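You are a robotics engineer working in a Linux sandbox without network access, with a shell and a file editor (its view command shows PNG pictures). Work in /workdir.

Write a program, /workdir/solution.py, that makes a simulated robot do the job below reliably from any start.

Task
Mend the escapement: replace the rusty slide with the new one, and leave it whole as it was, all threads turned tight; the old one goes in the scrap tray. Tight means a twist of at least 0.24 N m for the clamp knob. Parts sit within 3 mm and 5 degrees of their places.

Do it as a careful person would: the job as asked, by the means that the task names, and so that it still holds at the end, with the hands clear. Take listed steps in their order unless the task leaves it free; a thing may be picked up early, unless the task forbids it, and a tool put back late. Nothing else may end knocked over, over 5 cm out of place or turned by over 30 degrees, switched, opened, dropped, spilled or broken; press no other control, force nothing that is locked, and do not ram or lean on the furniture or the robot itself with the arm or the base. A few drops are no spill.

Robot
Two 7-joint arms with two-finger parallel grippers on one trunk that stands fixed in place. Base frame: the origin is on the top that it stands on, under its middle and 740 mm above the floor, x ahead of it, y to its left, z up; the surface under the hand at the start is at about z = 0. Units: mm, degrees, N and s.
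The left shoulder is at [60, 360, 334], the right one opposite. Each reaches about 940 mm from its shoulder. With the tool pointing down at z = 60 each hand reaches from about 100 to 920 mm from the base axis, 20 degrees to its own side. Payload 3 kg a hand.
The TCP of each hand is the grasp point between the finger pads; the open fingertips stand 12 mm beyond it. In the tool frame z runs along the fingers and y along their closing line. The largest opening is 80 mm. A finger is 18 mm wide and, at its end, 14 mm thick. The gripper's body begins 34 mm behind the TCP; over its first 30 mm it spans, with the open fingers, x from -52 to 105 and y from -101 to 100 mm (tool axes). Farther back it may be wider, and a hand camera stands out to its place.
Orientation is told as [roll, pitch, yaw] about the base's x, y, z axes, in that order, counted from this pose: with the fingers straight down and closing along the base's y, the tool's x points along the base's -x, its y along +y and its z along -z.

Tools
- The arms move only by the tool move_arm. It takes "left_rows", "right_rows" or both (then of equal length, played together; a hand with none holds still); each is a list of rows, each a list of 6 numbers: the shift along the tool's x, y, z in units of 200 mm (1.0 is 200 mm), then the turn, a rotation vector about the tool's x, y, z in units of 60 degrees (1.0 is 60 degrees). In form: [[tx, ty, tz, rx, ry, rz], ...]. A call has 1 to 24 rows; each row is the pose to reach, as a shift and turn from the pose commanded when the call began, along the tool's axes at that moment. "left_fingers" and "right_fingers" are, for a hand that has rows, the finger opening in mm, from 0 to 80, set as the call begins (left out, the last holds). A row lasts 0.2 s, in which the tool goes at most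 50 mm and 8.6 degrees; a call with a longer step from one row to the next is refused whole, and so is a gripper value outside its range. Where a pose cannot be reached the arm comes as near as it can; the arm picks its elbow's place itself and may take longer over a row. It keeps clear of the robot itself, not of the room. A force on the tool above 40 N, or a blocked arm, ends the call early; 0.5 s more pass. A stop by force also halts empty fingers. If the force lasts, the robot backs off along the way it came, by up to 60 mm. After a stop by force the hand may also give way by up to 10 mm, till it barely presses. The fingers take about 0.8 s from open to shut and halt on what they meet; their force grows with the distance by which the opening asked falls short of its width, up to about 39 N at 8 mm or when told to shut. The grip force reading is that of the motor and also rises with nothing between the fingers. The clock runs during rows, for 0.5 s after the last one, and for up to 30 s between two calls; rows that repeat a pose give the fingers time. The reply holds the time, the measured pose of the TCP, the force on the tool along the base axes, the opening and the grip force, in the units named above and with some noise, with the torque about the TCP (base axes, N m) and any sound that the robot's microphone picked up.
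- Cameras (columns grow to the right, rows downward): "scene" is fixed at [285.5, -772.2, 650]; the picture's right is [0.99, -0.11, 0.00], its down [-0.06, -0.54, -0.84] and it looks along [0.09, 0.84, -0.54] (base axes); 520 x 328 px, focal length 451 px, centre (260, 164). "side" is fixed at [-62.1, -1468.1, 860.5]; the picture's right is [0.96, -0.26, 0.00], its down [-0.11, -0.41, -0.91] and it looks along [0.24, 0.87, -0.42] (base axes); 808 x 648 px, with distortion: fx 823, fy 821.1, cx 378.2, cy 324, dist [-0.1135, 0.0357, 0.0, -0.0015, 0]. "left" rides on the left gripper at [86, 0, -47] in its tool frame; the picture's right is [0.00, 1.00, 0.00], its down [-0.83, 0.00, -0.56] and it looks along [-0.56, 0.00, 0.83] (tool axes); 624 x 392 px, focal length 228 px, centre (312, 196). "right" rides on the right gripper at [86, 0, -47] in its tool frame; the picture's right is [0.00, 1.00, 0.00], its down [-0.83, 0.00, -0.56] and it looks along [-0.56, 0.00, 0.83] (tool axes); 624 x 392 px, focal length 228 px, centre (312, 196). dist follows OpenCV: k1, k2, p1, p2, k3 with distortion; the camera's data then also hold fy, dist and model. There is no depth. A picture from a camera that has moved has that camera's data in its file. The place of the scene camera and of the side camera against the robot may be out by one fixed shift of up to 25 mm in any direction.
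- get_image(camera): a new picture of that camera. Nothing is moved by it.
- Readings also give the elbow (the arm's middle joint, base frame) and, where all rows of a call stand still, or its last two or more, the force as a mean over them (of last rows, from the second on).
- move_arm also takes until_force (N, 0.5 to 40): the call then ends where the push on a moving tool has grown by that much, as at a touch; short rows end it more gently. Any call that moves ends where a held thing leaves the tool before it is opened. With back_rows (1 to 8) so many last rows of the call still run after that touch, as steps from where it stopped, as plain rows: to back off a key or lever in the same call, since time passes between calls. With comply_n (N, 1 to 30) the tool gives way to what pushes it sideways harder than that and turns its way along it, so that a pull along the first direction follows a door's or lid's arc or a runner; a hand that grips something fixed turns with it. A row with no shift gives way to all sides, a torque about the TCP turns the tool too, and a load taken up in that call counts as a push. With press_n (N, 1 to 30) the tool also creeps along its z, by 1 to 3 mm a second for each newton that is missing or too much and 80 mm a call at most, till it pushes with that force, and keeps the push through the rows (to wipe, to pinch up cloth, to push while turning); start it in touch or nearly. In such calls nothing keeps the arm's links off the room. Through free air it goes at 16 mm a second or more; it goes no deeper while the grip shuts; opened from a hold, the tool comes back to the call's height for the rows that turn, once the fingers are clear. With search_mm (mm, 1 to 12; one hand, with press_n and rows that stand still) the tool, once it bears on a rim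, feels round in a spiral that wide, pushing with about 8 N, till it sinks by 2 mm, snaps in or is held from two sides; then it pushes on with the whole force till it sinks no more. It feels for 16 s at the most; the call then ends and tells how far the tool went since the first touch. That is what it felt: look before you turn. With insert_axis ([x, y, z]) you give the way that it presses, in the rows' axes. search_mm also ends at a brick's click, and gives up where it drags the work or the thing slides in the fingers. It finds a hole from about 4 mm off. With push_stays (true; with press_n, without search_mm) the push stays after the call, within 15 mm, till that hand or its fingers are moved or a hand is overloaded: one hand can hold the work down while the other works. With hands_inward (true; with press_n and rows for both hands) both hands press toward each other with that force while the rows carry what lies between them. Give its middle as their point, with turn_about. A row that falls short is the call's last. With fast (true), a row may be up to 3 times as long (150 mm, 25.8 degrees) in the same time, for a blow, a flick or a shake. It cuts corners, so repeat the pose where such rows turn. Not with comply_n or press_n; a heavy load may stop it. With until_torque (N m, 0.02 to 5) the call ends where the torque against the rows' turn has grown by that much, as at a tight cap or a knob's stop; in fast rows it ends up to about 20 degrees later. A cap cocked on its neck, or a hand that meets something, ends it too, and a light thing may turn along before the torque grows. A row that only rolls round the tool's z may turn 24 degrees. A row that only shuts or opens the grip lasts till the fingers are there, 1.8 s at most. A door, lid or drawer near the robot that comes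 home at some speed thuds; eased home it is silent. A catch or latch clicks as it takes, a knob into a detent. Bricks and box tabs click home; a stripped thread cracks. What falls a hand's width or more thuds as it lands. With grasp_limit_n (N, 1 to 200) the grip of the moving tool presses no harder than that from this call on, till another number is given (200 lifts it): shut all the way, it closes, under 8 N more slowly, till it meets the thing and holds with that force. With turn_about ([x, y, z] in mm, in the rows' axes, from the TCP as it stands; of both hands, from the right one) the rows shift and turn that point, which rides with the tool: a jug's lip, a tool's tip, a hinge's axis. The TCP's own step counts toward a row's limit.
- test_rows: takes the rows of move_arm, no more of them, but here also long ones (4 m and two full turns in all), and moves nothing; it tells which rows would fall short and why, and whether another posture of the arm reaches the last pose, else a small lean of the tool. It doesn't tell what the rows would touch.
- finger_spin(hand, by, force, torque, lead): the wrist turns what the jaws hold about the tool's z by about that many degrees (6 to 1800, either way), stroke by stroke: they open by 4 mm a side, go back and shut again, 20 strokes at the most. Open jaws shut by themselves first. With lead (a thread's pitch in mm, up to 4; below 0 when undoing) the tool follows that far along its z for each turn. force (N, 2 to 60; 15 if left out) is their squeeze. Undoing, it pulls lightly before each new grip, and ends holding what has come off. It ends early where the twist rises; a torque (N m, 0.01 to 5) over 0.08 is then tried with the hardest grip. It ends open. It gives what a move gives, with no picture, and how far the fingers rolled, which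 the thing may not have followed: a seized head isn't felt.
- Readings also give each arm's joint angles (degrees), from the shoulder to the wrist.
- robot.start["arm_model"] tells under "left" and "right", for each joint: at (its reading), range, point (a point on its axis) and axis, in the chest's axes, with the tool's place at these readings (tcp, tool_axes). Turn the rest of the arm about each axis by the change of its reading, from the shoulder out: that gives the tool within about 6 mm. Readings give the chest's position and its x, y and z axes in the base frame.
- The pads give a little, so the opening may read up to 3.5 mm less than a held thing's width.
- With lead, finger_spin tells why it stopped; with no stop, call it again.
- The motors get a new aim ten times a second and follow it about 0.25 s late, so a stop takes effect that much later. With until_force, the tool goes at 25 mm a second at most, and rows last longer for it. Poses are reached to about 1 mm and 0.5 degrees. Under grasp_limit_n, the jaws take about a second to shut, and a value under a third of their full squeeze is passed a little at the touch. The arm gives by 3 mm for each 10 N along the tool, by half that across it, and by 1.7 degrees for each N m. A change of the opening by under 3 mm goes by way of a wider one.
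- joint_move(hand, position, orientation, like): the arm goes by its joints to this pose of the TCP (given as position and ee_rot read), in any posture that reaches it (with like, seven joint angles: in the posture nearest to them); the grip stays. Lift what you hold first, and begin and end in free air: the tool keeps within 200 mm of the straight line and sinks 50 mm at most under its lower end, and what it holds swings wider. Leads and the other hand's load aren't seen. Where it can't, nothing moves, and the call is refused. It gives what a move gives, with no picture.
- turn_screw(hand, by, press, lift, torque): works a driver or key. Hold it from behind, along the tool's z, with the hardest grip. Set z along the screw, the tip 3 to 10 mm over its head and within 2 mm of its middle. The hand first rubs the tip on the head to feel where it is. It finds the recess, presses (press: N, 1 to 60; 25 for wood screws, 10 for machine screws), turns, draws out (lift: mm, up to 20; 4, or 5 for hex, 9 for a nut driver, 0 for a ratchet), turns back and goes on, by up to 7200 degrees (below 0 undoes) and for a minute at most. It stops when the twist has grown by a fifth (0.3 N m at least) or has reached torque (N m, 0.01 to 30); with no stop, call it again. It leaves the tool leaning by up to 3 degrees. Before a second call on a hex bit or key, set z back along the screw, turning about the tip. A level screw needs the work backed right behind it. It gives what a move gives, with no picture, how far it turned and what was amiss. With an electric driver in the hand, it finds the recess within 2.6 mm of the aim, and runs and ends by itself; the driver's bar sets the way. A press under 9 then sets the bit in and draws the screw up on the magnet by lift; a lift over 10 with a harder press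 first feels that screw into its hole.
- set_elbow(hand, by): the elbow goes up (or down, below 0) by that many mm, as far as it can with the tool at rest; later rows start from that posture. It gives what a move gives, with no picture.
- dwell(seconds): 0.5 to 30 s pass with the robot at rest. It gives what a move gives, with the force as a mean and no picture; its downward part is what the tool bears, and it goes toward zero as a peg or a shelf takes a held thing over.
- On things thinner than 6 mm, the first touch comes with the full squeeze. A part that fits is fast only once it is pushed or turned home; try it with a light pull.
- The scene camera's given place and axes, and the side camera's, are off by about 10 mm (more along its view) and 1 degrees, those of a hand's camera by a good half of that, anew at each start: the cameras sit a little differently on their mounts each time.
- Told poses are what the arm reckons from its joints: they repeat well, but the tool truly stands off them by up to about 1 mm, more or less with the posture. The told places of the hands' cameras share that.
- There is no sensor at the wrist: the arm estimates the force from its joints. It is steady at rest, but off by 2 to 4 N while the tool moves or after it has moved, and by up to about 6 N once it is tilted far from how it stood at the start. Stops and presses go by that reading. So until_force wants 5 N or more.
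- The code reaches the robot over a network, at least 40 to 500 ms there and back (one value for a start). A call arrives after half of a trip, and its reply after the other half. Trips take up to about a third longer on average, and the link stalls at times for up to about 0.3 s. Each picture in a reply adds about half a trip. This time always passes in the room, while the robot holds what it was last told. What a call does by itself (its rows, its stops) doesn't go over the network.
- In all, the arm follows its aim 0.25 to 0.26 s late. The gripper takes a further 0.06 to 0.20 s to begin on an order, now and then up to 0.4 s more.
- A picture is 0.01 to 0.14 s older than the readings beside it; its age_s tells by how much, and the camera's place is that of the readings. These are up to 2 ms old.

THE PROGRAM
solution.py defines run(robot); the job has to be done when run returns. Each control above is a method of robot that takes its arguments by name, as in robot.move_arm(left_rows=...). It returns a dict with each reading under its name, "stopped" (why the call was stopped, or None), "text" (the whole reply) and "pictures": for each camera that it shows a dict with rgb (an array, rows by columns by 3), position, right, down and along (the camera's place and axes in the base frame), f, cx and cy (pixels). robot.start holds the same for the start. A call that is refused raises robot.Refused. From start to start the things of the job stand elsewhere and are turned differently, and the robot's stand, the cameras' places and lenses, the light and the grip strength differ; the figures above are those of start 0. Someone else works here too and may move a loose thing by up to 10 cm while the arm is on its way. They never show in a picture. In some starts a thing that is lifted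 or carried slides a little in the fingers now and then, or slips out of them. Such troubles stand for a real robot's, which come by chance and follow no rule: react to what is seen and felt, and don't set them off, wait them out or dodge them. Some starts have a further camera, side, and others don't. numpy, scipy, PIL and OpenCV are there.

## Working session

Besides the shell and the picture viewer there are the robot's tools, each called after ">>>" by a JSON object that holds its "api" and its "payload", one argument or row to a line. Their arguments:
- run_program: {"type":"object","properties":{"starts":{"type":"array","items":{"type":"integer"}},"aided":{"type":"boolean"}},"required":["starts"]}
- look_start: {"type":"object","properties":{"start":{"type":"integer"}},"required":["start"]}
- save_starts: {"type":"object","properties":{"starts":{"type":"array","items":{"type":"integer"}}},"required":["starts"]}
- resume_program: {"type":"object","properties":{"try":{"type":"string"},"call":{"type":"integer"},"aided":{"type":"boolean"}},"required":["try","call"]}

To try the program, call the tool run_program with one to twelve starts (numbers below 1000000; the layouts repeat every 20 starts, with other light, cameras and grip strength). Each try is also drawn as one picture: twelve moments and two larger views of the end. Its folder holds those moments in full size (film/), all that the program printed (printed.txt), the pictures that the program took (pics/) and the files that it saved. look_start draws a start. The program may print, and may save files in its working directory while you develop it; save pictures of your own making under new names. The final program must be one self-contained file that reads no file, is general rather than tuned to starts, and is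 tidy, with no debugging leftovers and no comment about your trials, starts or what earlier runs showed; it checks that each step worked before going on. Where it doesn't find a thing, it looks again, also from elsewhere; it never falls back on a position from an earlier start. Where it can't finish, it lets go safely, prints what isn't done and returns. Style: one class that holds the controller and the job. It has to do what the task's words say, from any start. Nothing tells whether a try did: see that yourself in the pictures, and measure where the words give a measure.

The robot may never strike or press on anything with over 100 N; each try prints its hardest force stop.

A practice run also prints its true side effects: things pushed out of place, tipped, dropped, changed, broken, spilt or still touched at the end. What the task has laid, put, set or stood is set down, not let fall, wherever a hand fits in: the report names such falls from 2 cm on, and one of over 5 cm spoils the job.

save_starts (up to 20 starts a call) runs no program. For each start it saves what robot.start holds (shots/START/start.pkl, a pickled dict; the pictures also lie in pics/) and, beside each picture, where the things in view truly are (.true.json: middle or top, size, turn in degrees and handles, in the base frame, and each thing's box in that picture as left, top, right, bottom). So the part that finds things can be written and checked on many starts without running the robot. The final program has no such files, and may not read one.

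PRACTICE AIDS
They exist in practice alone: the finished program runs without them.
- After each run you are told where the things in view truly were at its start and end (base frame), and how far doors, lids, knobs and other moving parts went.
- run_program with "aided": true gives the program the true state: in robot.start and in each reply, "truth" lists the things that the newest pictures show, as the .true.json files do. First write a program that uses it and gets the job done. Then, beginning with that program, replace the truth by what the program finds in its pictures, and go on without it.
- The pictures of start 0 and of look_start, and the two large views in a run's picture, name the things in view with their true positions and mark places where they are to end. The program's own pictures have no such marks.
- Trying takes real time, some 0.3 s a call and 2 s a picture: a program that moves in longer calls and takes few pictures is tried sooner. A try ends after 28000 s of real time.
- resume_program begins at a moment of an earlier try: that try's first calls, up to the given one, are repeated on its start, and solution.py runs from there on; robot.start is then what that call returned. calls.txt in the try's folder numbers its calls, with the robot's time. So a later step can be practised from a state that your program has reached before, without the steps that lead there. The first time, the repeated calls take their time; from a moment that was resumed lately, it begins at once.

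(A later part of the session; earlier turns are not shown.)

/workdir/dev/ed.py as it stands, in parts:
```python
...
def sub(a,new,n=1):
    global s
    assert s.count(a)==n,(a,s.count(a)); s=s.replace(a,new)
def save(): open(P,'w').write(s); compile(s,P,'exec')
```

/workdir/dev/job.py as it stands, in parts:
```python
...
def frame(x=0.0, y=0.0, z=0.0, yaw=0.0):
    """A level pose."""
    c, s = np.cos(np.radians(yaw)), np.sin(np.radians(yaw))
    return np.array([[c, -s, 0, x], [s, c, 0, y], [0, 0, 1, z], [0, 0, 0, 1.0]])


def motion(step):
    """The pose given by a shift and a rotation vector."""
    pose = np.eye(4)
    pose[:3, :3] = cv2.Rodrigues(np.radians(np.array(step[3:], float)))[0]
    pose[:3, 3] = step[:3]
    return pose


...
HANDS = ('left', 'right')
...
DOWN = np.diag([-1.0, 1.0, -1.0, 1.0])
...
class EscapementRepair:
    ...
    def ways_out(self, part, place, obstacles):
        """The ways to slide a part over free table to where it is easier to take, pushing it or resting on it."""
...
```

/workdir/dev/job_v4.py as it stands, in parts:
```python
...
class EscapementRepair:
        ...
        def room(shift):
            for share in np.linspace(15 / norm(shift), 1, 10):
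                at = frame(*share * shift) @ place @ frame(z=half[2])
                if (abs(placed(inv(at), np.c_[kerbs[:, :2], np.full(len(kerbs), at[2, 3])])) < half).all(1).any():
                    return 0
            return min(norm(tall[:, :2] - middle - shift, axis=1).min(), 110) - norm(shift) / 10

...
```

```bash
cd /workdir; sed -n 460,900p dev/job.py
```

```text
        local = (points - camera[:3, 3]) @ camera[:3, :3]
        return local[:, :2] / np.maximum(local[:, 2:], 5) * view.focal + view.centre

    def back_project(self, view, pixels, height):
        camera = self.camera(view)
        rays = np.c_[(pixels - view.centre) / view.focal, np.ones(len(pixels))] @ camera[:3, :3].T
        return camera[:3, 3] + rays * ((height - camera[2, 3]) / np.minimum(rays[:, 2], -0.05))[:, None]

    def sample(self, view, image, points):
        return ndimage.map_coordinates(np.float32(image), self.project(view, points).T[::-1], order=1)

    @staticmethod
    def within(view, pixels):
        return ((pixels > 2) & (pixels < np.subtract(view.grey.shape[::-1], 3))).all(-1)

    def blobs(self, view, colour):
        """The outer edge of each patch of a colour, to a fraction of a pixel."""
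        if colour not in view.blobs:
            mask, strength = view.colours[colour]
            mask = cv2.morphologyEx(mask.astype(np.uint8), cv2.MORPH_CLOSE, np.ones((3, 3), np.uint8))
            across = np.linspace(-2.5, 2.5, 11)
            view.blobs[colour] = []
            for contour in cv2.findContours(mask, cv2.RETR_EXTERNAL, cv2.CHAIN_APPROX_NONE)[0]:
                if cv2.contourArea(contour) < 25:
                    continue
                edge = ndimage.gaussian_filter1d(contour[:, 0].astype(float), 1.5, axis=0, mode='wrap')
                normal = (np.roll(edge, -1, 0) - np.roll(edge, 1, 0))[:, ::-1] * (-1, 1)
                normal /= norm(normal, axis=1, keepdims=True) + 1e-6
                for _ in range(2):
                    line = edge[:, None] + across[:, None] * normal[:, None]
                    level = ndimage.map_coordinates(strength, [line[..., 1], line[..., 0]], order=1, mode='nearest')
                    fall = level[:, :1] - level[:, -1:]
                    inside = np.clip((level - level[:, -1:]) / np.maximum(fall, 1), 0, 1)
                    edge = edge + normal * np.clip((inside.sum(1, keepdims=True) - 5.5) / 2, -1.2, 1.2)
                clear = (fall[:, 0] > 4) & self.within(view, edge)
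                if clear.sum() > 10:
                    view.blobs[colour].append(edge[clear])
        return view.blobs[colour]

    def off_outline(self, view, pieces, pose, pixels):
        """How far pixels lie outside the silhouette of a solid; below zero, inside it."""
        distances = []
        for piece in pieces:
            corners = self.project(view, placed(pose, piece))
            corners = corners[cv2.convexHull(corners.astype(np.float32), returnPoints=False)[:, 0]]
            normals = (np.roll(corners, -1, 0) - corners)[:, ::-1] * (1, -1)
            normals /= norm(normals, axis=1, keepdims=True) + 1e-9
            distances.append((pixels @ normals.T - (corners * normals).sum(1)).max(1))
        return np.min(distances, axis=0)

    def support(self, part, view, pose, grain=0.7):
        """The share of the part's outline that the picture bears out; some of it may lie beyond the picture's edge."""
        pieces = SOLIDS[part][part.colour]
        edges = np.vstack([np.empty((0, 2)), *self.blobs(view, part.colour)])
        hull = cv2.convexHull(self.project(view, placed(pose, np.vstack(pieces))).astype(np.float32))[:, 0]
        sides = np.roll(hull, 1, 0) - hull
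        shown = self.within(view, hull + np.linspace(0, 1, 10)[:, None, None] * sides).mean(0)
        length = max(abs(sides).max(1) @ shown, 0.6 * abs(sides).max(1).sum())
        return (abs(self.off_outline(view, pieces, pose, edges)) < max(1.3, grain)).sum() / length

    def fit(self, part, views, guess, freedom, reach=25.0, grain=0.7, axes=np.eye(3), calibrate=False):
        """Moves a pose until the part's outline meets the coloured edges within reach (pixels).

        Returns the pose and its support. With calibrate, the camera's place on the hand is fitted too.
        """
        pivot = frame(*placed(guess, (0, 0, part.middle)))
        pivot[:3, :3] = axes
        from_pivot = inv(pivot) @ guess
        marks = []
        for view in views:
            for colour, pieces in SOLIDS[part].items():
                edges = np.vstack([np.empty((0, 2)), *self.blobs(view, colour)])
                marks.append((view, pieces, edges[abs(self.off_outline(view, pieces, guess, edges)) < reach]))
        spread = np.r_[freedom, (8, 8, 8, 0.6, 0.6, 0.6) if calibrate else np.zeros(6)]
        free = spread > 0

        def adopt(values):
            change = np.zeros(12)
            change[free] = values * spread[free]
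            if calibrate:
                self.camera_error[views[0].hand] = motion(change[6:])
            return pivot @ motion(change[:6]) @ from_pivot

        def misfit(values, scale):
            pose = adopt(values)
            gaps = np.concatenate([self.off_outline(view, pieces, pose, edges) for view, pieces, edges in marks])
            return np.r_[0.5 * gaps / np.hypot(1, gaps / scale), values]

        values = np.zeros(free.sum())
        for scale in np.geomspace(reach / 2, grain, 4):
            values = least_squares(misfit, values, args=(scale,), xtol=1e-4, ftol=1e-4, max_nfev=25).x
        pose = adopt(values)
        return pose, np.mean([self.support(part, view, pose, grain) for view in views])

    def patches(self, part, views, top):
        """The middles and headings of bodies of the part's colour and about its size that all views show."""
        grid = np.mgrid[0:790:6.0, -900:900:6.0, 3:top:6.0]
        points, inside = grid.reshape(3, -1).T, np.ones(grid[0].size, bool)
        for view in views:
            mask = np.zeros(view.grey.shape, np.uint8)
            for edge in self.blobs(view, part.colour):
                cv2.fillConvexPoly(mask, cv2.convexHull(np.int32(edge + 0.5)), 1)
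            inside[inside] = self.sample(view, mask, points[inside]) > 0.4
        labels = ndimage.label(inside.reshape(grid[0].shape))[0].ravel()
        shares = np.bincount(labels) * 6 ** 3 / np.prod(part.size)
        for label in np.argsort(-shares)[1:9]:
            body = points[labels == label]
            printed = (norm(self.leaflet[self.leaflet[:, 2] > 40, :2] - body.mean(0)[:2], axis=1) < 6).any()
            if 0.12 < shares[label] < 15 and not printed and body[:, 0].mean() < self.wall:
                _, sides, yaw = cv2.minAreaRect(np.float32(body[:, :2]))
                yield frame(*body.mean(0), yaw + 90 * (sides[0] < sides[1]))

    def spot(self, part, views, freedom=LYING, grain=2.5):
        """Searches whole pictures for a part; its pose, or None."""
        turns = [(0, 0, 0)] + [(0, 0, 30)] * (part is KNOB)
        if freedom == FREE:
            turns += [(90, 0, 0), (0, 90, 0), (45, 0, 0), (-45, 0, 0), (0, 35, 0), (0, -35, 0)]
            turns += [(-90, 0, 0), (0, -90, 0), (180, 0, 0)] * (part is KNOB)
        best, best_score = None, 0.4 if freedom == FREE else WELL_SEEN
        for patch in self.patches(part, views, part.size[2] if freedom == LYING else 125):
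            guess = levelled(patch, 0 if freedom == LYING else patch[2, 3] - part.middle)
            for turn in turns:
                pose, support = self.fit(part, views, guess @ turned(part, turn), freedom, 15, grain)
                pose, likeness = self.oriented(part, views, pose, freedom == FREE)
                if support + likeness > best_score:
                    best, best_score = pose, support + likeness
        return best

    def markings(self, part, view, pose, play=4):
        """How well a slide's slot, hole and notch show on the face of it that is up; above zero, they do."""
        x, y = np.mgrid[-34:35:2, -10:11:2]
        cut = ((abs(x) < 12) & (abs(y) < 5)) | (np.hypot(x + 28, y) < 4) | ((abs(x - 26) < 3) & (y > 7))
        pattern = cut.ravel() - cut.mean()
        face = np.c_[x.ravel(), y.ravel(), np.full(x.size, 20 * (pose[2, 2] > 0))]
        shifts = play * np.mgrid[-1:1:5j, -1:1:5j, -1:1:3j].reshape(3, -1).T
        points = np.vstack([placed(pose @ frame(dx, dy, 0, yaw), face) for dx, dy, yaw in shifts])
        level = self.sample(view, view.colours[part.colour][1], points).reshape(-1, *x.shape)
        faint = (level / np.maximum(level.max(2, keepdims=True), 1)).reshape(len(shifts), -1)
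        return (-faint @ pattern / (norm(pattern) * faint.std(1) * x.size ** 0.5 + 1e-6)).max() - 0.45

    def oriented(self, part, views, pose, overturned=False):
        """Of the poses that share an outline, the one that the part has, and how far its looks speak for it."""
        if part is KNOB:
            collar = placed(pose, np.c_[ring(np.r_[0:360:60], 6), np.full(6, 4)])
            shown = np.mean([self.sample(view, view.colours['brass'][0], collar) for view in views])
            return pose, (shown - 0.5) * (tilt(pose) > 45)
        turns = [(0, 0, 0), (0, 0, 180)] + [(180, 0, 0), (0, 180, 0)] * overturned
        twins = [pose @ turned(part, turn) for turn in turns]
        if part is NEW_SLIDE and abs(pose[2, 2]) > 0.6:
            scores = [np.mean([self.markings(part, view, twin) for view in views]) for twin in twins]
            return twins[np.argmax(scores)], max(scores)
        last = {**self.places, **self.missing}.get(part, pose)
        return max(twins, key=lambda twin: (part is not NEW_SLIDE and twin[2, 2] > 0,
                                            np.trace(twin[:3, :3].T @ last[:3, :3]))), 0.0

    def textured_points(self, views):
        """Points in space, from three pictures taken side by side."""
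        def window(image):
            return cv2.blur(image, (7, 7))

        details = [cv2.Sobel(np.log(view.grey), cv2.CV_32F, 1, 0, scale=1 / 8) for view in views]
        energy = window(details[0] ** 2) + 1e-4
        corners = views[0].centre + np.array(rectangle(200, 120))
        eye = self.camera(views[0])[2, 3]
        heights = eye - 1 / np.linspace(1 / (eye + 15), 1 / (eye - 230), 100)
        matches = np.ones((len(heights), *energy.shape), np.float32)
        for match, height in zip(matches, heights):
            plane = self.back_project(views[0], corners, height)
            for view, detail in zip(views[1:], details[1:]):
                warp = cv2.getPerspectiveTransform(np.float32(self.project(view, plane)), np.float32(corners))
                other = cv2.warpPerspective(detail, warp, energy.shape[::-1])
                np.minimum(match, 2 * window(details[0] * other) / (energy + window(other ** 2)), out=match)
        level, best = matches.argmax(0), matches.max(0)
        rival = np.zeros_like(best)
        for index, match in enumerate(matches):
            rival = np.maximum(rival, match * (abs(level - index) > 4))
        sure = (best > 0.6) & (rival < best - 0.2)
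        return self.back_project(views[0], np.argwhere(sure)[:, ::-1], heights[level[sure]])

    def map_leaflet(self, views):
        """Finds the leaflet as the largest steep plane, near its last place if any, and notes the room it takes."""
        points = self.textured_points(views)
        beside = abs(placed(inv(self.seat['right']), points)[:, 1]) > 70
        points = points[(points[:, 2] > 35) & (points[:, 0] < self.wall - 20) & beside]
        if len(points) < 200:
            return
        design, face = np.c_[points[:, :2], np.ones(len(points))], np.zeros(len(points), bool)
        for trio in np.random.default_rng(0).integers(len(points), size=(300, 3)):
            plane = np.linalg.lstsq(design[trio], points[trio, 2], rcond=None)[0]
            on_plane = abs(design @ plane - points[:, 2]) < 4 * np.hypot(1, norm(plane[:2]))
            if 0.8 < norm(plane[:2]) < 8 and on_plane.sum() > face.sum():
                face = on_plane
        if face.sum() < 200:
            return
        plane = np.linalg.lstsq(design[face], points[face, 2], rcond=None)[0]
        slope = norm(plane[:2])
        foot = frame(yaw=np.degrees(np.arctan2(plane[1], plane[0]))) @ frame(-plane[2] / slope)
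        depth, width, height = LEAFLET_SIZE
        along = np.sort(placed(inv(foot), points[face])[:, 1])
        near_end = np.percentile(max(np.split(along, np.flatnonzero(np.diff(along) > 80) + 1), key=len), 0.5) - 8
        tent = roof(-4, depth, near_end, near_end + width, 0)
        tent[:, 2] = np.minimum((tent[:, 0] + 8) * slope, height)
        if not len(self.leaflet) or norm(placed(foot, tent[0]) - self.leaflet[0]) < 120:
            self.leaflet = placed(foot, tent)

    def find_wall(self, views):
        """Notes how far ahead the long blue rail begins that runs along the wall."""
        edges = [self.back_project(view, edge, 0) for view in views for edge in self.blobs(view, 'blue')]
        self.wall = min((np.percentile(edge[:, 0], 20) for edge in edges if np.ptp(edge[:, 1]) > 300), default=np.inf)

    def overview(self, hand, x, y):
        """Three pictures from high above, side by side; the middle one first."""
        self.turn_to(hand, frame(x, y))
        views = []
        for shift in (-90, 0, 90):
            self.travel(hand, frame(x, y + shift, 380) @ GAZE, fingers=80)
            views.append(self.look(hand))
        return [views[1], views[0], views[2]]

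    def close_views(self, hand, middle):
        """Pictures of a point from three sides, as far as the hand can take them."""
        obstacles, views = self.obstacles(robot=True), []
        for x, y in middle[:2] + ring(np.r_[0:360:120], 65):
            options = []
            for yaw in range(0, 360, 45):
                for height in (135, 200):
                    goal = frame(x, y, middle[2] + height, yaw) @ frame(65) @ GAZE
                    ease = self.comfort(hand, goal, obstacles, 80)
                    if ease > MARGIN:
                        merit = ease - abs(self.wrist_turn(hand, goal)[0]) / 5 - height / 2
                        options.append(SimpleNamespace(merit=merit, hand=hand, goal=goal, above=0))
            stand = self.best_in_reach(options)
            if stand:
                self.travel(hand, stand.goal, fingers=80)
                views.append(self.look(hand))
        return views

    def locate(self, part):
        """Finds a missing part, however it lies: first from high above, then from close by."""
        freedom, last = LYING if part is TRAY else FREE, self.missing[part][:2, 3]
        for lookout in sorted(LOOKOUTS, key=lambda stand: norm(last - stand[1:]) + 200 * self.at_rest(stand[0])):
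            views = self.overview(*lookout)
            self.map_leaflet(views)
            self.refresh_places(views)
            rough = self.spot(part, views, freedom)
            for hand in sorted(HANDS, key=self.at_rest) if rough is not None else ():
                views = self.close_views(hand, placed(rough, (0, 0, part.middle)))
                pose = self.spot(part, views, freedom, grain=0.7) if len(views) > 1 else None
                if pose is None:
                    continue
                flat, support = self.fit(part, views, settled(part, pose), LEVEL, reach=8)
                leeway = 0.05 if part is COVER else 0.2     # the outline of a slide is less sharp
                if support > np.mean([self.support(part, view, pose) for view in views]) - leeway:
                    pose = flat
                del self.missing[part]
                self.just_found = part
                if self.in_seat(hand, part, pose):
                    self.fitted.add(part)
                else:
                    self.places[part] = levelled(pose) if stands(pose) else pose
                return
        raise RuntimeError(f'the {part.name} was not found')

    def refresh_places(self, views):
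        """Notes where things stand that have been pushed or moved since they were last seen."""
        for part, last in self.places.items():
            pose = self.spot(part, views) if stands(last) else None
            if pose is not None and norm((pose - last)[:2, 3]) > 7:
                self.places[part] = pose

    def in_seat(self, hand, part, pose):
        """Whether this pose is the part's place in the escapement; for the knob, anywhere on the thread."""
        off = inv(raised(self.seat[hand], part.seat + part.middle)) @ pose @ frame(z=part.middle)
        if part is KNOB:
            return norm(off[:2, 3]) < 4 and tilt(pose) < 15 and -4 < off[2, 3] < THREAD_START + 3 - part.seat
        return norm(off[:2, 3]) < 6 and abs(off[2, 3]) < (4.5 if part is COVER else 6) and norm(off[1:3, 0]) < 0.09

    def look_again(self, hand, part):
        """Notes the place of a loose thing afresh. It has to be near the last one, and in view unless just found."""
        view, last = self.look(hand), self.places[part]
        pose, support = self.fit(part, [view], last, LYING)
        if stands(last):
            pose, likeness = self.oriented(part, [view], pose)
            support += min(likeness, 0)
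            elsewhere = self.spot(part, [view]) if support < WELL_SEEN else None
            if elsewhere is not None:
                pose, support = elsewhere, WELL_SEEN
        elif support < WELL_SEEN:
            pose, support = last, self.support(part, view, last, 4)
        if support < WELL_SEEN and part is self.just_found:
            return
        if support < HALF_SEEN:
            self.missing[part] = self.places.pop(part)
            raise RuntimeError(f'the {part.name} is not where it was')
        self.places[part] = pose
        change = step_between(last, pose)
        if norm(change[:3]) > 8 or norm(change[3:]) > (31 if part is KNOB else 8):
            raise RuntimeError(f'the {part.name} has moved')

    def calibrate(self, hand, seat):
        """Finds the camera's true place on the hand, and the seat, from views all round the cover."""
        self.turn_to(hand, seat)
        side = 1 if hand == 'left' else -1
        views, mounts = [], []
        for height, turn in ((190, 90), (125, 90), (125, -85), (125, 0)):
            self.travel(hand, seat @ frame(z=height, yaw=FITTING_TURN[hand] + side * turn) @ DOWN, fingers=80)
            views.append(self.look(hand))
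            mounts.append(inv(self.tcp(hand)) @ views[-1].told)
        self.mount[hand] = np.mean(mounts, axis=0)
        cover, support = self.fit(COVER, views, raised(seat, COVER.seat), LYING, reach=50, calibrate=True)
        if support < WELL_SEEN:
            raise RuntimeError(f'the {hand} camera could not be calibrated on the cover')
        self.seat[hand] = raised(cover, -COVER.seat)
        return views

    def find_seat(self, views):
        """The seat frame, roughly: from the knob, the cover under it and the caps on the cylinder."""
        knob = self.spot(KNOB, views, LEVEL)
        if knob is None:
            return None
        guess = frame(*knob[:2, 3], knob[2, 3] - KNOB.seat + COVER.seat)
        cover, support = max((self.fit(COVER, views, guess @ frame(yaw=yaw), LEVEL, reach=15)
                              for yaw in range(0, 180, 30)), key=lambda fit: fit[1])
        if support < WELL_SEEN:
            return None
        caps = np.vstack([CYLINDER_CAPS + (x, y, -COVER.seat) for x, y in ring(np.r_[0:360:60], 2)])
        cover = max((cover, cover @ frame(yaw=180)), key=lambda end: sum(
            self.sample(view, view.colours['blue'][1], placed(end, caps)).sum() for view in views))
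        return frame(*cover[:2, 3], 0, heading(cover))

    def survey(self):
        """Finds the escapement, the leaflet, the tray and the new slide."""
        for lookout in LOOKOUTS[:4]:
            views = self.overview(*lookout)
            seat = self.find_seat(views)
            if seat is not None:
                break
        else:
            raise RuntimeError('the escapement was not found')
        self.calibrate('right', seat)
        self.find_wall(views)
        self.map_leaflet(views)
        for part in (TRAY, NEW_SLIDE):
            for some in (views, views[:2], views[::2]):
                pose = self.spot(part, some)
                if pose is not None:
                    self.places[part] = pose
                    break
            else:
                self.missing[part] = seat
        self.calibrate('left', self.seat['right'])

    # ---------------------------------------------------------------- holding

    @staticmethod
    def grip(part, turn=0.0):
        """The hand's pose in the frame of an upright part that it holds."""
        return frame(z=part.grip, yaw=turn) @ DOWN

    def close_on(self, hand, part, hold, width, force=200.0):
        """Shuts the fingers on a part; hold is the pose that it will have in the tool frame."""
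        self.set_fingers(hand, 0, force)
        self.just_found = None
        self.held = SimpleNamespace(hand=hand, part=part, pose=hold, width=width, opening=min(width + 14, 80))
        self.feel_hold()

    def holds(self):
        return abs(self.state[self.held.hand + '_opening'] - self.held.width) < 5.5

    def feel_hold(self):
        if not self.holds():
            raise RuntimeError(f'the {self.held.part.name} is not between the fingers')

    def see_hold(self):
        """Measures how the part sits in the fingers; tells whether it could be made out."""
        self.feel_hold()
        held = self.held
        view = self.look(held.hand)
        tool = view.told @ inv(self.mount[held.hand])
        freedom = np.add(HELD, (0, 0, 0, 0, 0, 20 * (held.part is KNOB)))
        best, best_support = None, (WELL_SEEN + HALF_SEEN) / 2
        for shift, sunk, lean in ((0, 0, 0), (0, 8, 0), (10, 0, 0), (-10, 0, 0), (0, 5, 15), (0, 5, -15)):
            guess = tool @ motion([shift, 0, sunk, 0, lean, 0]) @ held.pose
            pose, support = self.fit(held.part, [view], guess, freedom, axes=tool[:3, :3])
            if support > best_support:
                best, best_support = pose, support
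            if best_support > 0.8:
                break
        if best is not None:
            held.pose = inv(tool) @ best
        return best is not None

    def let_go(self):
        held, self.held = self.held, None
        self.set_fingers(held.hand, held.opening)

    def suits(self, hand, part, hold):
        """Whether a part that is held like this can be taken straight to where it belongs."""
        if part is OLD_SLIDE:
            return hand == 'right'
        if part is KNOB:
            return hand == 'left' and tilt(DOWN @ hold) < 15
        error = step_between(self.grip(part, FITTING_TURN[hand]), inv(hold))
        return norm(error[3:]) < 13 and abs(error[0]) < 15

    @staticmethod
    def landing(part, hold):
        """The hand's pose in which a part that is held like this lies over the origin, as upright as can be."""
        across = round(hold[1, 2])
        faces = [hold[:3, 2]]
        if across or part is OLD_SLIDE:
            faces += [-hold[:3, 2], hold[:3, 1], -hold[:3, 1]]
        x, _, z = min(faces, key=lambda face: face[2])
        lean = np.clip(np.degrees(np.arctan2(x, -z)), *LEAN)
        topple = -20 * across * (part is COVER)
        tool = DOWN @ motion([0, 0, 0, topple, 0, 0]) @ motion([0, 0, 0, 0, lean, 0])
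        corners = placed(tool @ hold, CORNERS[part])
        return frame(*-corners.mean(0)[:2], -corners[:, 2].min()) @ tool

    @staticmethod
    def headroom(pose, opening):
        """How much lower the hand could be before it came too near the table."""
        tips = [(x, y, 12) for x, y in rectangle(18, opening + 28)]
        return min(placed(pose, tips)[:, 2].min() - 1.5, placed(pose, HAND_CORNERS)[:, 2].min() - 4)

    # ---------------------------------------------------------------- taking and laying down

    def square_grips(self, part):
        """The hand's poses with the pads flat on two sides of a loose part: with its width there, and a merit."""
        place, depth = self.places[part], part.middle - part.grip
        if part is not KNOB:
            sides = [(line, width, part.middle) for line, width in zip(place[:3, :3].T, part.size) if width < 80]
        elif place[2, 2] > 0.8:
            sides = [(place[:3, :2] @ line, 36, part.middle) for line in ring(np.r_[90:270:60], 1)]
        elif place[2, 2] < -0.8:    # upside down, it is taken by its collar
            sides = [(place[:3, :2] @ line, 18, -2) for line in ring(np.r_[0:180:30], 1)]
        else:
            sides = [(np.cross(place[:3, 2], (0, 0, 1)) / norm(place[:2, 2]), 36, part.middle), (place[:3, 2], 30, 15)]
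        for (line, width, middle), sense, shift in product(sides, (1, -1), (0, 20, -20)):
            x, y, z = sense * line
            if abs(z) > 0.6 or (shift and (part is KNOB or width == part.size[0])):
```

```bash
cd /workdir; sed -n 900,1340p dev/job.py
```

```text
            if abs(z) > 0.6 or (shift and (part is KNOB or width == part.size[0])):
                continue
            start = frame(*placed(place, (shift, 0, middle)), np.degrees(np.arctan2(-x, y)))
            start = start @ motion([0, 0, 0, np.degrees(np.arcsin(z)), 0, 0]) @ DOWN
            x, _, z = start[:3, :3].T @ place[:3, 2]
            for lean in {round(np.clip(np.degrees(np.arctan2(-x, -z)), *LEAN)), -26, -20, 0, 20, 40, 50}:
                pose = start @ motion([0, 0, 0, 0, lean, 0]) @ frame(z=depth)
                if placed(inv(pose) @ place, CORNERS[part])[:, 2].min() > -28:
                    yield pose, width, -abs(lean) / 4 - abs(shift) / 3 - width / 4

    def choose_grip(self, part):
        """The best way to take a loose part. If need be, the fingers come a little askew and square it as they shut."""
        place, obstacles, options = self.places[part], self.obstacles(part, robot=True), []
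        for (pose, width, merit), (roll, skew) in product(self.square_grips(part), ASKEW):
            opening = width + 14 + abs(skew) / 2
            goal = pose @ motion([0, 0, 0, roll, 0, skew])
            lift = max(-self.headroom(goal, opening), 0)
            goal, hold = raised(goal, lift), inv(raised(pose, lift)) @ place
            if lift > 5 or (opening > 80 and (roll or skew)):
                continue
            merit -= abs(roll) / 2 + abs(skew) / 3 + 2 * lift
            if part is not OLD_SLIDE:
                laid = self.landing(part, hold) @ hold
                merit -= 3 * tilt(laid) + tilt(settled(part, laid))
            for hand in HANDS:
                ease = self.comfort(hand, goal, obstacles, min(opening, 80))
                if ease >= 0:
                    bonus = (min(ease, 10) + ease / 3 + 40 * self.suits(hand, part, hold) - 3 * self.at_rest(hand)
                             - abs(self.wrist_turn(hand, goal)[0]) / 60)
                    options.append(SimpleNamespace(merit=merit + bonus, hand=hand, goal=goal, above=LOOK_HEIGHT,
                                                   hold=hold, width=width, opening=min(opening, 80)))
        return self.best_in_reach(options)

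    def ways_out(self, part, place, obstacles):
        """The ways to slide a part over free table to where it is easier to take, pushing it or resting on it."""
        half, corners = np.divide(part.size, 2), placed(place, CORNERS[part])
        middle, low, top = corners.mean(0), corners[:, 2].min(), corners[:, 2].max()
        kerbs = obstacles[obstacles[:, 2] > low + 3] * (1, 1, 0) + middle * (0, 0, 1)
        tall = obstacles[obstacles[:, 2] > 25, :2]
        for way, length in product(ring(np.r_[0:360:15], 1), (30, 70, 120, 180)):
            passed = (frame(*way * far) @ place @ frame(z=half[2]) for far in np.linspace(15, length, 10))
            if any((abs(placed(inv(pose), kerbs)) < half).all(1).any() for pose in passed):
                continue
            end = frame(*way * length) @ levelled(place)
            ease = max(self.comfort(hand, end @ self.grip(part, turn), obstacles, 60)
                       for hand, turn in product(HANDS, (0, 180)))
            room = min(norm(tall - middle[:2] - way * length, axis=1).min(), 110)
            merit = 60 * (ease > 0) + ease + room - length / 10
            behind = middle[:2] + way * (((corners - middle)[:, :2] @ way).min() - 22)
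            yield merit, frame(*behind, low + 4), way * (length + 15), 0
            yield merit - 30, frame(*middle[:2], top), way * length, 2

    def shoves(self, part, place, obstacles):
        """The best few of those ways for which a hand has room."""
        options = []
        for merit, tip, shift, press in sorted(self.ways_out(part, place, obstacles), key=lambda way: -way[0]):
            for hand, yaw, lean in product(HANDS, range(0, 360, 15), (0, 12, 25, 50)):
                goal = tip @ frame(yaw=yaw) @ DOWN @ motion([0, 0, 0, 0, lean, 0]) @ frame(lean / 6, 0, -12)
                if self.headroom(goal, 0) >= 0 and all(
                        self.comfort(hand, frame(*shift * i / 3) @ goal, obstacles, 0) >= 0 for i in range(4)):
                    options.append(SimpleNamespace(merit=merit - lean / 10, hand=hand, goal=goal, above=LOOK_HEIGHT,
                                                   shift=shift, press=press))
            if len(options) > 10:
                break
        return options

    def shove_out(self, part):
        """Slides a hemmed-in part toward the open with the shut fingertips, if need be grazing the leaflet."""
        place = self.missing[part] = self.places.pop(part)
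        for give in (0, 12, 24):
            shove = self.best_in_reach(self.shoves(part, place, self.obstacles(robot=True, give=give)))
            if shove:
                break
        else:
            raise RuntimeError(f'no hand can get at the {part.name}')
        hand = shove.hand
        self.travel(hand, raised(shove.goal, LOOK_HEIGHT), fingers=0)
        self.feel(hand, shove.goal, beyond=3 * shove.press, force=6)
        start = raised(self.aim[hand], -shove.press)
        self.move(hand, start, frame(*shove.shift) @ start, stride=5.0, until_force=20)
        self.rise(hand, 150)

    def pick_up(self, part):
        """Takes a loose part, looking at it twice on the way down."""
        grip = self.choose_grip(part)
        if grip is None:
            self.shove_out(part)
            raise RuntimeError(f'the {part.name} was hemmed in')
        hand, on_part = grip.hand, inv(self.places[part]) @ grip.goal
        self.travel(hand, raised(grip.goal, LOOK_HEIGHT), fingers=grip.opening)
        self.look_again(hand, part)
        self.descend(hand, raised(self.places[part] @ on_part, 28))
        self.look_again(hand, part)
        self.go(hand, raised(self.places[part] @ on_part, 26))
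        self.descend(hand, self.places[part] @ on_part)
        del self.places[part]
        self.close_on(hand, part, grip.hold, grip.width)
        self.draw_clear()

    def lift_off(self, part):
        """Takes a part out of the escapement with the right hand, as deep in the fingers as there is room for."""
        grip = frame(z=max(OVER_RAILS - part.seat, 7.5), yaw=FITTING_TURN['right']) @ DOWN
        goal = raised(self.seat['right'], part.seat) @ grip
        self.turn_to('right', goal)
        self.travel('right', raised(goal, 110 - goal[2, 3]), fingers=part.size[1] + 14)
        self.go('right', raised(goal, 26), stride=20.0)
        self.descend('right', goal)
        if part is COVER:
            cover, support = self.fit(COVER, [self.look('right')], raised(self.seat['right'], COVER.seat), LYING)
            if support > WELL_SEEN:
                self.seat['right'] = raised(cover, -COVER.seat)
        self.fitted.remove(part)
        self.close_on('right', part, inv(grip), part.size[1])
        self.draw_clear()

    def draw_clear(self):
        """Lifts the held part gently straight up, off whatever is round it; one that is caught is let go."""
        hand, part = self.held.hand, self.held.part
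        here = self.aim[hand]
        top = raised(here, max(self.free_height(hand, here, self.obstacles()) - here[2, 3], 15))
        for _ in range(2):
            stopped = self.move(hand, top, stride=5.0, until_force=20)
            self.feel_hold()
            if not stopped or self.stalled:
                return
        self.write_off()
        raise RuntimeError(f'the {part.name} is caught')

    def write_off(self):
        """Opens the hand, and notes that its part has to be looked for."""
        self.fitted.discard(self.held.part)
        self.missing[self.held.part] = self.tcp(self.held.hand) @ self.held.pose
        self.let_go()

    def landings(self, spots, obstacles):
        """Those of these level frames at which the hand has room to lay its part down."""
        held = self.held
        landing = self.landing(held.part, held.pose)
        for spot in spots:
            goal = spot @ landing
            ease = self.comfort(held.hand, goal, obstacles, held.opening, loaded=True)
            if ease >= 0:
                merit = 8 * ease - abs(self.wrist_turn(held.hand, goal)[0]) / 2
                yield SimpleNamespace(merit=merit, hand=held.hand, goal=goal, above=45, spot=spot)

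    def carry_over(self, options):
        """Brings the held part over the best of these landings; returns its frame."""
        landing = self.best_in_reach(options)
        if landing is None:
            raise RuntimeError(f'there is no place in reach for the {self.held.part.name}')
        self.travel(landing.hand, raised(landing.goal, landing.above))
        return landing.spot

    def put_down(self, spot):
        """Sets the held part down by touch and looks how it lies; one that has had to tip over is missing."""
        held = self.held
        self.see_hold()
        goal = spot @ self.landing(held.part, held.pose)
        spare = min(self.headroom(goal, held.opening) - spot[2, 3], 10)
        self.go(held.hand, raised(goal, max(22, 10 - spare)), stride=25.0)
        if not self.feel(held.hand, raised(goal, max(-spare, 0)), max(spare, 0), force=7) and spare == 10:
            raise RuntimeError(f'nothing was felt under the {held.part.name}')
        self.feel_hold()
        self.write_off()
        self.rise(held.hand, goal[2, 3] + LOOK_HEIGHT)
        if tilt(goal @ held.pose) < 12:
            self.places[held.part] = levelled(self.missing.pop(held.part), spot[2, 3])
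            self.look_again(held.hand, held.part)

    def set_aside(self):
        """Lays the held part on a free spot from which a hand can take it on."""
        hand, part, hold = self.held.hand, self.held.part, self.held.pose
        obstacles = self.obstacles(robot=True)
        takers = {KNOB: [('left', turn) for turn in (0, 120, 240)], OLD_SLIDE: [('right', 0), ('right', 180)]}
        spots = [frame(x, y, 0, heading(self.seat[hand]) + yaw)
                 for x, y in np.mgrid[240:610:30, -420:70:30].reshape(2, -1).T for yaw in range(0, 360, 45)
                 if self.polar('right', frame(x, y))[0] > 250 and norm(obstacles[:, :2] - (x, y), axis=1).min() > 70]
        options = []
        for option in self.landings(spots, obstacles):
            place = levelled(option.goal @ hold)
            ease = max(self.comfort(taker, place @ self.grip(part, turn), obstacles, 60)
                       for taker, turn in takers.get(part, FITTING_TURN.items()))
            way = norm((option.goal - self.aim[hand])[:2, 3]) + norm((place - self.seat[hand])[:2, 3])
            option.merit += 8 * ease - way
            options.append(option)
        self.put_down(self.carry_over(options))

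    # ---------------------------------------------------------------- fitting

    def is_down(self, height):
        """Whether the underside of the held part has come down to this height."""
        self.feel_hold()
        return (self.tcp(self.held.hand) @ self.held.pose)[2, 3] < height + 2.5

    def insert(self, seat):
        """Lowers the held part over the stud until its underside is at this height, or the fingers are at the rails."""
        hand, part = self.held.hand, self.held.part
        self.travel(hand, raised(self.seat[hand], STUD_TOP + 20) @ self.grip(part, FITTING_TURN[hand]))
        for _ in range(3):
            if not (self.see_hold() and self.suits(hand, part, self.held.pose)):
                raise RuntimeError(f'the {part.name} does not sit well in the fingers')
            hold = self.held.pose
            if part is KNOB:
                hold = hold @ frame(yaw=-heading(DOWN @ hold))
            goal = self.seat[hand] @ inv(hold)
            for gap in (9, 4):
                self.go(hand, raised(goal, STUD_TOP + gap), stride=10.0)
            depth = max(seat, OVER_RAILS - goal[2, 3])
            self.feel(hand, raised(goal, depth), beyond=min(goal[2, 3] + depth - OVER_RAILS, 6), stride=2.3)
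            for nudge in (*NUDGES, None):
                if self.is_down(depth) or (self.see_hold() and self.is_down(depth)):
                    return
                if nudge:
                    self.play(hand, [self.aim[hand]] * 12, **nudge)
                    self.aim[hand] = self.tcp(hand)
            self.draw_clear()
        raise RuntimeError(f'the {part.name} does not go in')

    def check_seated(self, hand, part):
        view, seat = self.look(hand), raised(self.seat[hand], part.seat)
        if part is NEW_SLIDE:
            seated = self.markings(part, view, seat, 2) > 0
        else:
            pose, support = self.fit(part, [view], seat, (5, 5, 5, 2, 2, 20))
            error = step_between(seat, pose)
            seated = support > HALF_SEEN and norm(error[:3]) < 4.5 and norm(error[3:]) < 4
        if not seated:
            self.fitted.remove(part)
            self.missing[part] = seat
            raise RuntimeError(f'the {part.name} is not seen in its place')

    # ---------------------------------------------------------------- the knob

    def over_stud(self, height, turn):
        """The left hand's pose on a knob that stands at this height."""
        return raised(self.seat['left'], height) @ self.grip(KNOB, turn)

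    def roll(self, turn, lead=0.0, swing=23.0, **options):
        """Turns the left hand about the stud to this yaw, rising by the lead for each full turn."""
        here = inv(self.over_stud(0, 0) @ DOWN) @ self.aim['left']
        angle = turn - heading(here)
        shares = np.linspace(0, angle, int(abs(angle) / swing) + 2)[1:]
        return self.play('left', [self.over_stud(here[2, 3] + lead * share / 360, heading(here) + share)
                                  for share in shares], **options)

    def see_knob(self):
        """The height and the yaw of the knob on the stud."""
        view, seat = self.look('left'), self.seat['left']
        fits = [self.fit(KNOB, [view], seat @ frame(z=THREAD_START - 3, yaw=yaw), (1, 1, 10, 0, 0, 30))
                for yaw in (-20, 0, 20)]
        pose, support = max(fits, key=lambda fit: fit[1])
        if support < HALF_SEEN or pose[2, 3] > THREAD_START + 4:
            self.fitted.remove(KNOB)
            self.missing[KNOB] = pose
            raise RuntimeError('the clamp knob is not seen on its thread')
        return pose[2, 3], heading(inv(seat) @ pose)

    def come_to_knob(self):
        self.turn_to('left', self.seat['left'])
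        self.travel('left', self.over_stud(103, 0), fingers=KNOB.size[1] + 14)
        self.descend('left', self.over_stud(self.see_knob()[0], 0))

    def grip_knob(self, turn, force=200.0):
        """Turns the open hand to about this yaw and shuts it on two flats; returns the knob's height and the yaw."""
        self.roll(turn)
        height, lobes = self.see_knob()
        turn += (lobes - turn + 30) % 60 - 30
        self.go('left', self.over_stud(height, turn), swing=15.0, stride=15.0)
        self.close_on('left', KNOB, inv(self.grip(KNOB)), KNOB.size[1], force)
        return height, turn

    def knob_is_free(self):
        """Tries the held knob with a light pull."""
        start, height = self.aim['left'], self.tcp('left')[2, 3]
        self.move('left', raised(start, 4.5))
        if self.tcp('left')[2, 3] > height + 3:
            return True
        self.move('left', start)
        return False

    def unscrew_knob(self):
        self.come_to_knob()
        turn = STROKE[0]
        for _ in range(24):
            height, turn = self.grip_knob(turn)
            self.roll(turn + 180, THREAD_PITCH)
            if height > THREAD_START - 3 and self.knob_is_free():
                self.fitted.remove(KNOB)
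                self.draw_clear()
                return
            self.let_go()
            turn = STROKE[0] + (turn - STROKE[0] + 30) % 60 - 30
        raise RuntimeError('the clamp knob does not come off')

    def tighten_knob(self):
        """Runs the knob down with a light grip, then turns it slowly until the twist is felt three times running."""
        self.come_to_knob()
        turn, stops = STROKE[1], 0
        for _ in range(30):
            height, turn = self.grip_knob(turn, force=200.0 if stops else 20.0)
            if stops:
                stopped = self.roll(turn - 70, THREAD_PITCH, swing=3.0, until_torque=TIGHT)
            else:
                stopped = self.roll(turn - 180, THREAD_PITCH + 2 * (height > THREAD_START - 1), until_torque=0.2)
            self.let_go()
            stops = stops + 1 if stopped else 0
            if stops >= 4 and height < KNOB.seat + 2:
                return
            turn = STROKE[1] + (turn - STROKE[1] + 30) % 60 - 30
        raise RuntimeError('the clamp knob does not come tight')

    # ---------------------------------------------------------------- the job

    def in_tray(self):
        """Whether the rusty slide lies in the scrap tray."""
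        if OLD_SLIDE not in self.places or TRAY not in self.places:
            return False
        corners = placed(inv(self.places[TRAY]) @ self.places[OLD_SLIDE], CORNERS[OLD_SLIDE])
        return (abs(corners).max(0) < (75, 55, 35)).all()

    def scrap_old_slide(self):
        """Lays the rusty slide in the tray. If it has fallen in, it stays as it lies only where no hand can take it."""
        self.scrapped = self.in_tray()
        if OLD_SLIDE in self.fitted:
            self.lift_off(OLD_SLIDE)
        else:
            self.pick_up(OLD_SLIDE)
        self.scrapped = False
        if not self.suits(self.held.hand, OLD_SLIDE, self.held.pose):
            return
        spots = [frame(x, y, TRAY_FLOOR, yaw) for x, y, yaw in np.mgrid[-20:21:10, -6:7:6, 0:360:30].reshape(3, -1).T]
        tray = self.places[TRAY]
        spot = inv(tray) @ self.carry_over(self.landings([tray @ spot for spot in spots], self.obstacles(robot=True)))
        self.look_again('right', TRAY)
        self.scrapped = True
        self.put_down(self.places[TRAY] @ spot)

    def fit_in(self, part):
        self.pick_up(part)
        hand = self.held.hand
        if not self.suits(hand, part, self.held.pose):
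            return
        self.insert(THREAD_START if part is KNOB else part.seat)
        self.let_go()
        self.fitted.add(part)
        self.rise(hand, 130)
        if part is not KNOB:
            self.check_seated(hand, part)

    def finish(self):
        self.tighten_knob()
        self.rise('left', 130)
        self.check_seated('left', COVER)
        self.tight = True

    def to_do(self):
        """What is left of the job, in its order."""
        scrapped, stack = self.scrapped and self.in_tray(), [NEW_SLIDE, COVER, KNOB]
        while scrapped and stack and stack[0] in self.fitted:
            del stack[0]
        return ([('take off', part) for part in stack[::-1] if part in self.fitted]
                + [('scrap', OLD_SLIDE)] * (not scrapped)
                + [('fit', part) for part in stack]
                + [('tighten', KNOB)] * (not self.tight))

    def advance(self):
        """Does the next thing that the state of the job calls for."""
        self.choice = self.stalled = None
        action, part = self.to_do()[0]
        astray = [other for other, place in self.places.items() if other not in (part, OLD_SLIDE) and not stands(place)]
        if len(self.seat) < 2:
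            self.survey()
        elif self.held:
            self.set_aside()
        elif self.missing:
            self.locate(next(iter(self.missing)))
        elif astray:
            self.pick_up(astray[0])
        elif action == 'take off' and part is KNOB:
            self.unscrew_knob()
        elif action == 'take off':
            self.lift_off(part)
        elif action == 'scrap':
            self.scrap_old_slide()
        elif action == 'fit':
            self.fit_in(part)
        else:
            self.finish()

    def recover(self):
        """Gets the hands clear after a step that went wrong; a part that is still held stays in the hand."""
        self.failed += [self.choice] * bool(self.choice)
        if self.held and (self.held.part in self.fitted or not self.holds()):
            self.write_off()
        if self.held:
            self.draw_clear()
        else:
            for hand in HANDS:
                self.attempt(self.rise, hand, 150)
            if self.stalled:
                hand, middle = self.stalled, self.seat.get('right', frame(350))
                self.move(hand, *self.route(hand, frame(*(middle - self.aim[hand])[:2, 3]) @ self.aim[hand]))
                self.swing(hand, self.polar(hand, middle)[1])

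    def withdraw(self):
        """Lowers what is held until it rests, lets go of it and takes the hands away."""
        if self.held:
            self.feel(self.held.hand, raised(self.aim[self.held.hand], 14 - self.aim[self.held.hand][2, 3]))
            self.write_off()
        for hand in HANDS:
            self.attempt(self.rise, hand, 300)

    def attempt(self, step, *arguments):
        try:
            step(*arguments)
            return True
        except (RuntimeError, ValueError, cv2.error, self.robot.Refused) as trouble:
            print(trouble)
            return False

    def run(self):
        setbacks = 0
        for _ in range(MOST_STEPS):
            if self.to_do() and setbacks < MOST_SETBACKS and not self.attempt(self.advance):
                setbacks += 1
                self.attempt(self.recover)
        self.attempt(self.withdraw)
        left = [f'{action} the {part.name}' for action, part in self.to_do()]
        print('Not done: ' + ', '.join(left) + '.' if left else 'The escapement is mended.')


def run(robot):
    EscapementRepair(robot).run()
```

```bash
cd /workdir; cat dev/dragx.py; cat dev/rigleaf.py; cat dev/t19.py; cat dev/mk; cat dev/ed.py
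```

```text
def run(robot):
    px = _Proxy(robot); J = px.J = EscapementRepair(px); hand = 'right'; rng = np.random.default_rng(1)
    def where():
        J.look(hand); t = px.truth['new slide']; return frame(*t['centre'][:2], 0, t['yaw']), t
    t = [x for x in robot.start['truth'] if x['name'] == 'new slide'][0]; P = frame(*t['centre'][:2], 0, t['yaw']); home = np.array([480., -230.])
    J.turn_to(hand, P); J.go(hand, frame(*P[:2, 3], 140) @ DOWN, fingers=0)
    res = {}
    for i in range(48):
        mode = [(12, 0, 5), (25, 0, 5), (12, 8, 5), (0, 8, 5), (12, 0, 2), (12, 0, 14)][i % 6]; lean, roll, stride = mode
        P, t = where(); d = home + rng.normal(0, 25, 2) - P[:2, 3]; d *= 50 / norm(d)
        goal = frame(*P[:2, 3], 20, rng.uniform(-30, 30)) @ DOWN @ motion([0, 0, 0, roll, 0, 0]) @ motion([0, 0, 0, 0, lean, 0]) @ frame(lean / 6, 0, -12)
        J.go(hand, raised(goal, 25)); J.feel(hand, goal, beyond=6, force=6); z = J.tcp(hand)[2, 3]
        start = raised(J.aim[hand], -2); st = J.move(hand, start, frame(*d) @ start, stride=stride, **({'until_force': 20} if stride < 6 else {}))
        F = J.state[hand + '_force']
        J.go(hand, raised(J.aim[hand], 90)); Q, t2 = where()
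        res.setdefault(mode, []).append('%d%s/%.0f' % ((Q - P)[:2, 3] @ d / 50, '!' if st and 'limit' in st else '?' if st else '', F[2]))
    for k, v in res.items(): print(k, *v)

# rig: one part is let go over the leaflet's face
_rig = {}
def _carry(self, options, _f=EscapementRepair.carry_over):
    px = self.robot
    want = _rig.setdefault('part', [OLD_SLIDE] * 4 + [COVER, KNOB])
    if isinstance(want, list): want = _rig['part'] = want[int(px.rng.integers(len(want)))]
    if self.held.part is want and not _rig.get('done'):
        _rig['done'] = 1; hand = self.held.hand; L = self.leaflet
        for _ in range(30):
            low = L[(L[:, 2] > 25) & (L[:, 2] < 80)]; low = low[norm(low[:, :2] - L[0, :2], axis=1) < 220]; low = low[norm(low[:, :2] - L[0, :2], axis=1) > 50]
            p = low[px.rng.integers(len(low))]
            goal = frame(p[0], p[1], 60, float(px.rng.uniform(-180, 180))) @ DOWN
            goal = raised(goal, self.free_height(hand, goal, self.obstacles()) - 60)
            if goal[2, 3] < 190 and self.comfort(hand, goal, self.obstacles(robot=True), 60) >= 0 and self.in_reach(hand, self.route(hand, goal)[1:-1]): break
        else: return _f(self, options)
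        self.travel(hand, goal); px.log('RIG DROP', want.name, _fmt(goal))
        self.set_fingers(hand, self.held.opening); self.set_fingers(hand, 0)
        raise RuntimeError('rig drop of ' + want.name)
    return _f(self, options)
EscapementRepair.carry_over = _carry
# dead zones along the leaflet's foot: is there a grip or a shove?
import sys,time,collections
from off import *
class Found(Exception): pass
def case(J,part,pose):
    J.places[part]=pose; J.missing={}
    J.best_in_reach=lambda o:max(o,key=lambda x:x.merit,default=None)
    if J.choose_grip(part) is not None: del J.places[part]; return 'g',None
    n=[0]
    def bir(o):
        if o: raise Found(max(o,key=lambda x:x.merit))
        n[0]+=1
    J.best_in_reach=bir
    try: J.shove_out(part)
    except Found as e: o=e.args[0]; return ('d' if o.press else 'p')+str(n[0] or ''),o
    except RuntimeError: return 'X',None
if __name__=='__main__':
  tot=collections.Counter()
  for s in map(int,sys.argv[1:]):
    J=world(s); J.wall=J.seat['right'][0,3]+445; J.fitted=set(); J.places.pop(NEW_SLIDE,None)
    L=truth(s)['leaflet']; F=frame(*L['centre'][:2],0,L['yaw']+90)@frame(-100)
    t=time.time(); out=[]
    for along in (-170,-90,-10):
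        row=''
        for gap,yaw in ((0,90),(10,90),(25,90),(0,45),(0,0)):
            ext=38*abs(np.cos(np.radians(yaw)))+12*abs(np.sin(np.radians(yaw)))
            pose=F@frame(-gap-ext,along,0,yaw)
            ob=J.obstacles(); loc=placed(inv(pose),ob[len(J.leaflet):])
            if ((abs(loc[:,0])<38)&(abs(loc[:,1])<12)).any(): row+='. '; continue
            k,o=case(J,OLD_SLIDE,pose); row+=k+' '; tot[k]+=1
        out.append(row)
    print(s,out,round(time.time()-t),flush=True)
  print(tot)
#!/bin/bash
# mk [p max]: dev solution.py; with p, the test rig lets go of carried parts
cd /workdir; cat dev/job.py dev/wrap.py > solution.py; [ -n "$1" ] && echo "_DROP = ($1, $2)" >> solution.py; python3 -c "import ast;ast.parse(open('solution.py').read())"
"""tiny edit helper"""
P='/workdir/dev/job.py'
s=open(P).read()
def rep(a,b,new):
    global s
    i=s.index(a); j=s.index(b,i); s=s[:i]+new+s[j:]
def sub(a,new,n=1):
    global s
    assert s.count(a)==n,(a,s.count(a)); s=s.replace(a,new)
def save(): open(P,'w').write(s); compile(s,P,'exec')
```

```bash
cd /workdir/dev; python3 - <<'E'
from ed import *
sub('''        """The best few of those ways for which a hand has room."""
        options = []
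        for merit, tip, shift, press in sorted(self.ways_out(part, place, obstacles), key=lambda way: -way[0]):
            for hand, yaw, lean in product(HANDS, range(0, 360, 15), (0, 12, 25, 50)):
                goal = tip @ frame(yaw=yaw) @ DOWN @ motion([0, 0, 0, 0, lean, 0]) @ frame(lean / 6, 0, -12)
''','''        """The best few of those ways for which a hand has room. It rests on a part with a corner of a fingertip."""
        options = []
        for merit, tip, shift, press in sorted(self.ways_out(part, place, obstacles), key=lambda way: -way[0]):
            rolls = (-8, 8) if press else (0,)
            for hand, yaw, roll, lean in product(HANDS, range(0, 360, 15), rolls, (0, 12, 25, 50)):
                goal = tip @ frame(yaw=yaw) @ DOWN @ motion([0, 0, 0, roll, 0, 0]) @ motion([0, 0, 0, 0, lean, 0])
                goal = goal @ frame(lean / 6, 0, -12)
''')
save()
E
python3 unused.py; awk 'length>120' job.py; time python3 t19.py 0 4 10
```

```text
[] 1335
0 ['d1 p1 d d g ', 'p2 d1 d1 d1 g ', 'p2 d1 d1 . . '] 257
4 ['d2 . . . . ', 'd2 d2 . . . ', 'd1 d1 d d g '] 163
10 ['d2 p1 d d1 . ', 'd1 d g d g ', 'd1 d g d g '] 134
Counter({'d1': 11, 'd': 9, 'g': 7, 'd2': 4, 'p1': 2, 'p2': 2})
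real	9m15.477s
user	7m30.094s
sys	1m44.052s
```

```bash
cd /workdir; dev/mk; cat dev/rigleaf.py >> solution.py; python3 -c "import ast;ast.parse(open('solution.py').read())"; grep -n "rng" dev/wrap.py
```

```text
19:    def __init__(s, r): s._r = r; s.start = r.start; s.Refused = r.Refused; s.n = 0; s.t = 0; s.depth = 0; s.truth = None; s.npic = 0; s.drops = 0; s.rng = np.random.default_rng(int(abs(sum(r.start['left_position'])) * 10) + int(_tm.time()))
24:            if rows and len(kw) == 1 and len(rows) > 5 and _DROP and s.drops < _DROP[1] and s.rng.random() < _DROP[0] and J.holds():
25:                h = J.held.hand; k = int(s.rng.integers(2, len(rows) - 1)); s.drops += 1
28:                rest = [(step_between(P[k - 1], p) / (200, 200, 200, 60, 60, 60)).tolist() for p in [P[k - 1]] * int(s.rng.integers(1, 4)) + P[k:k + 3]]
```

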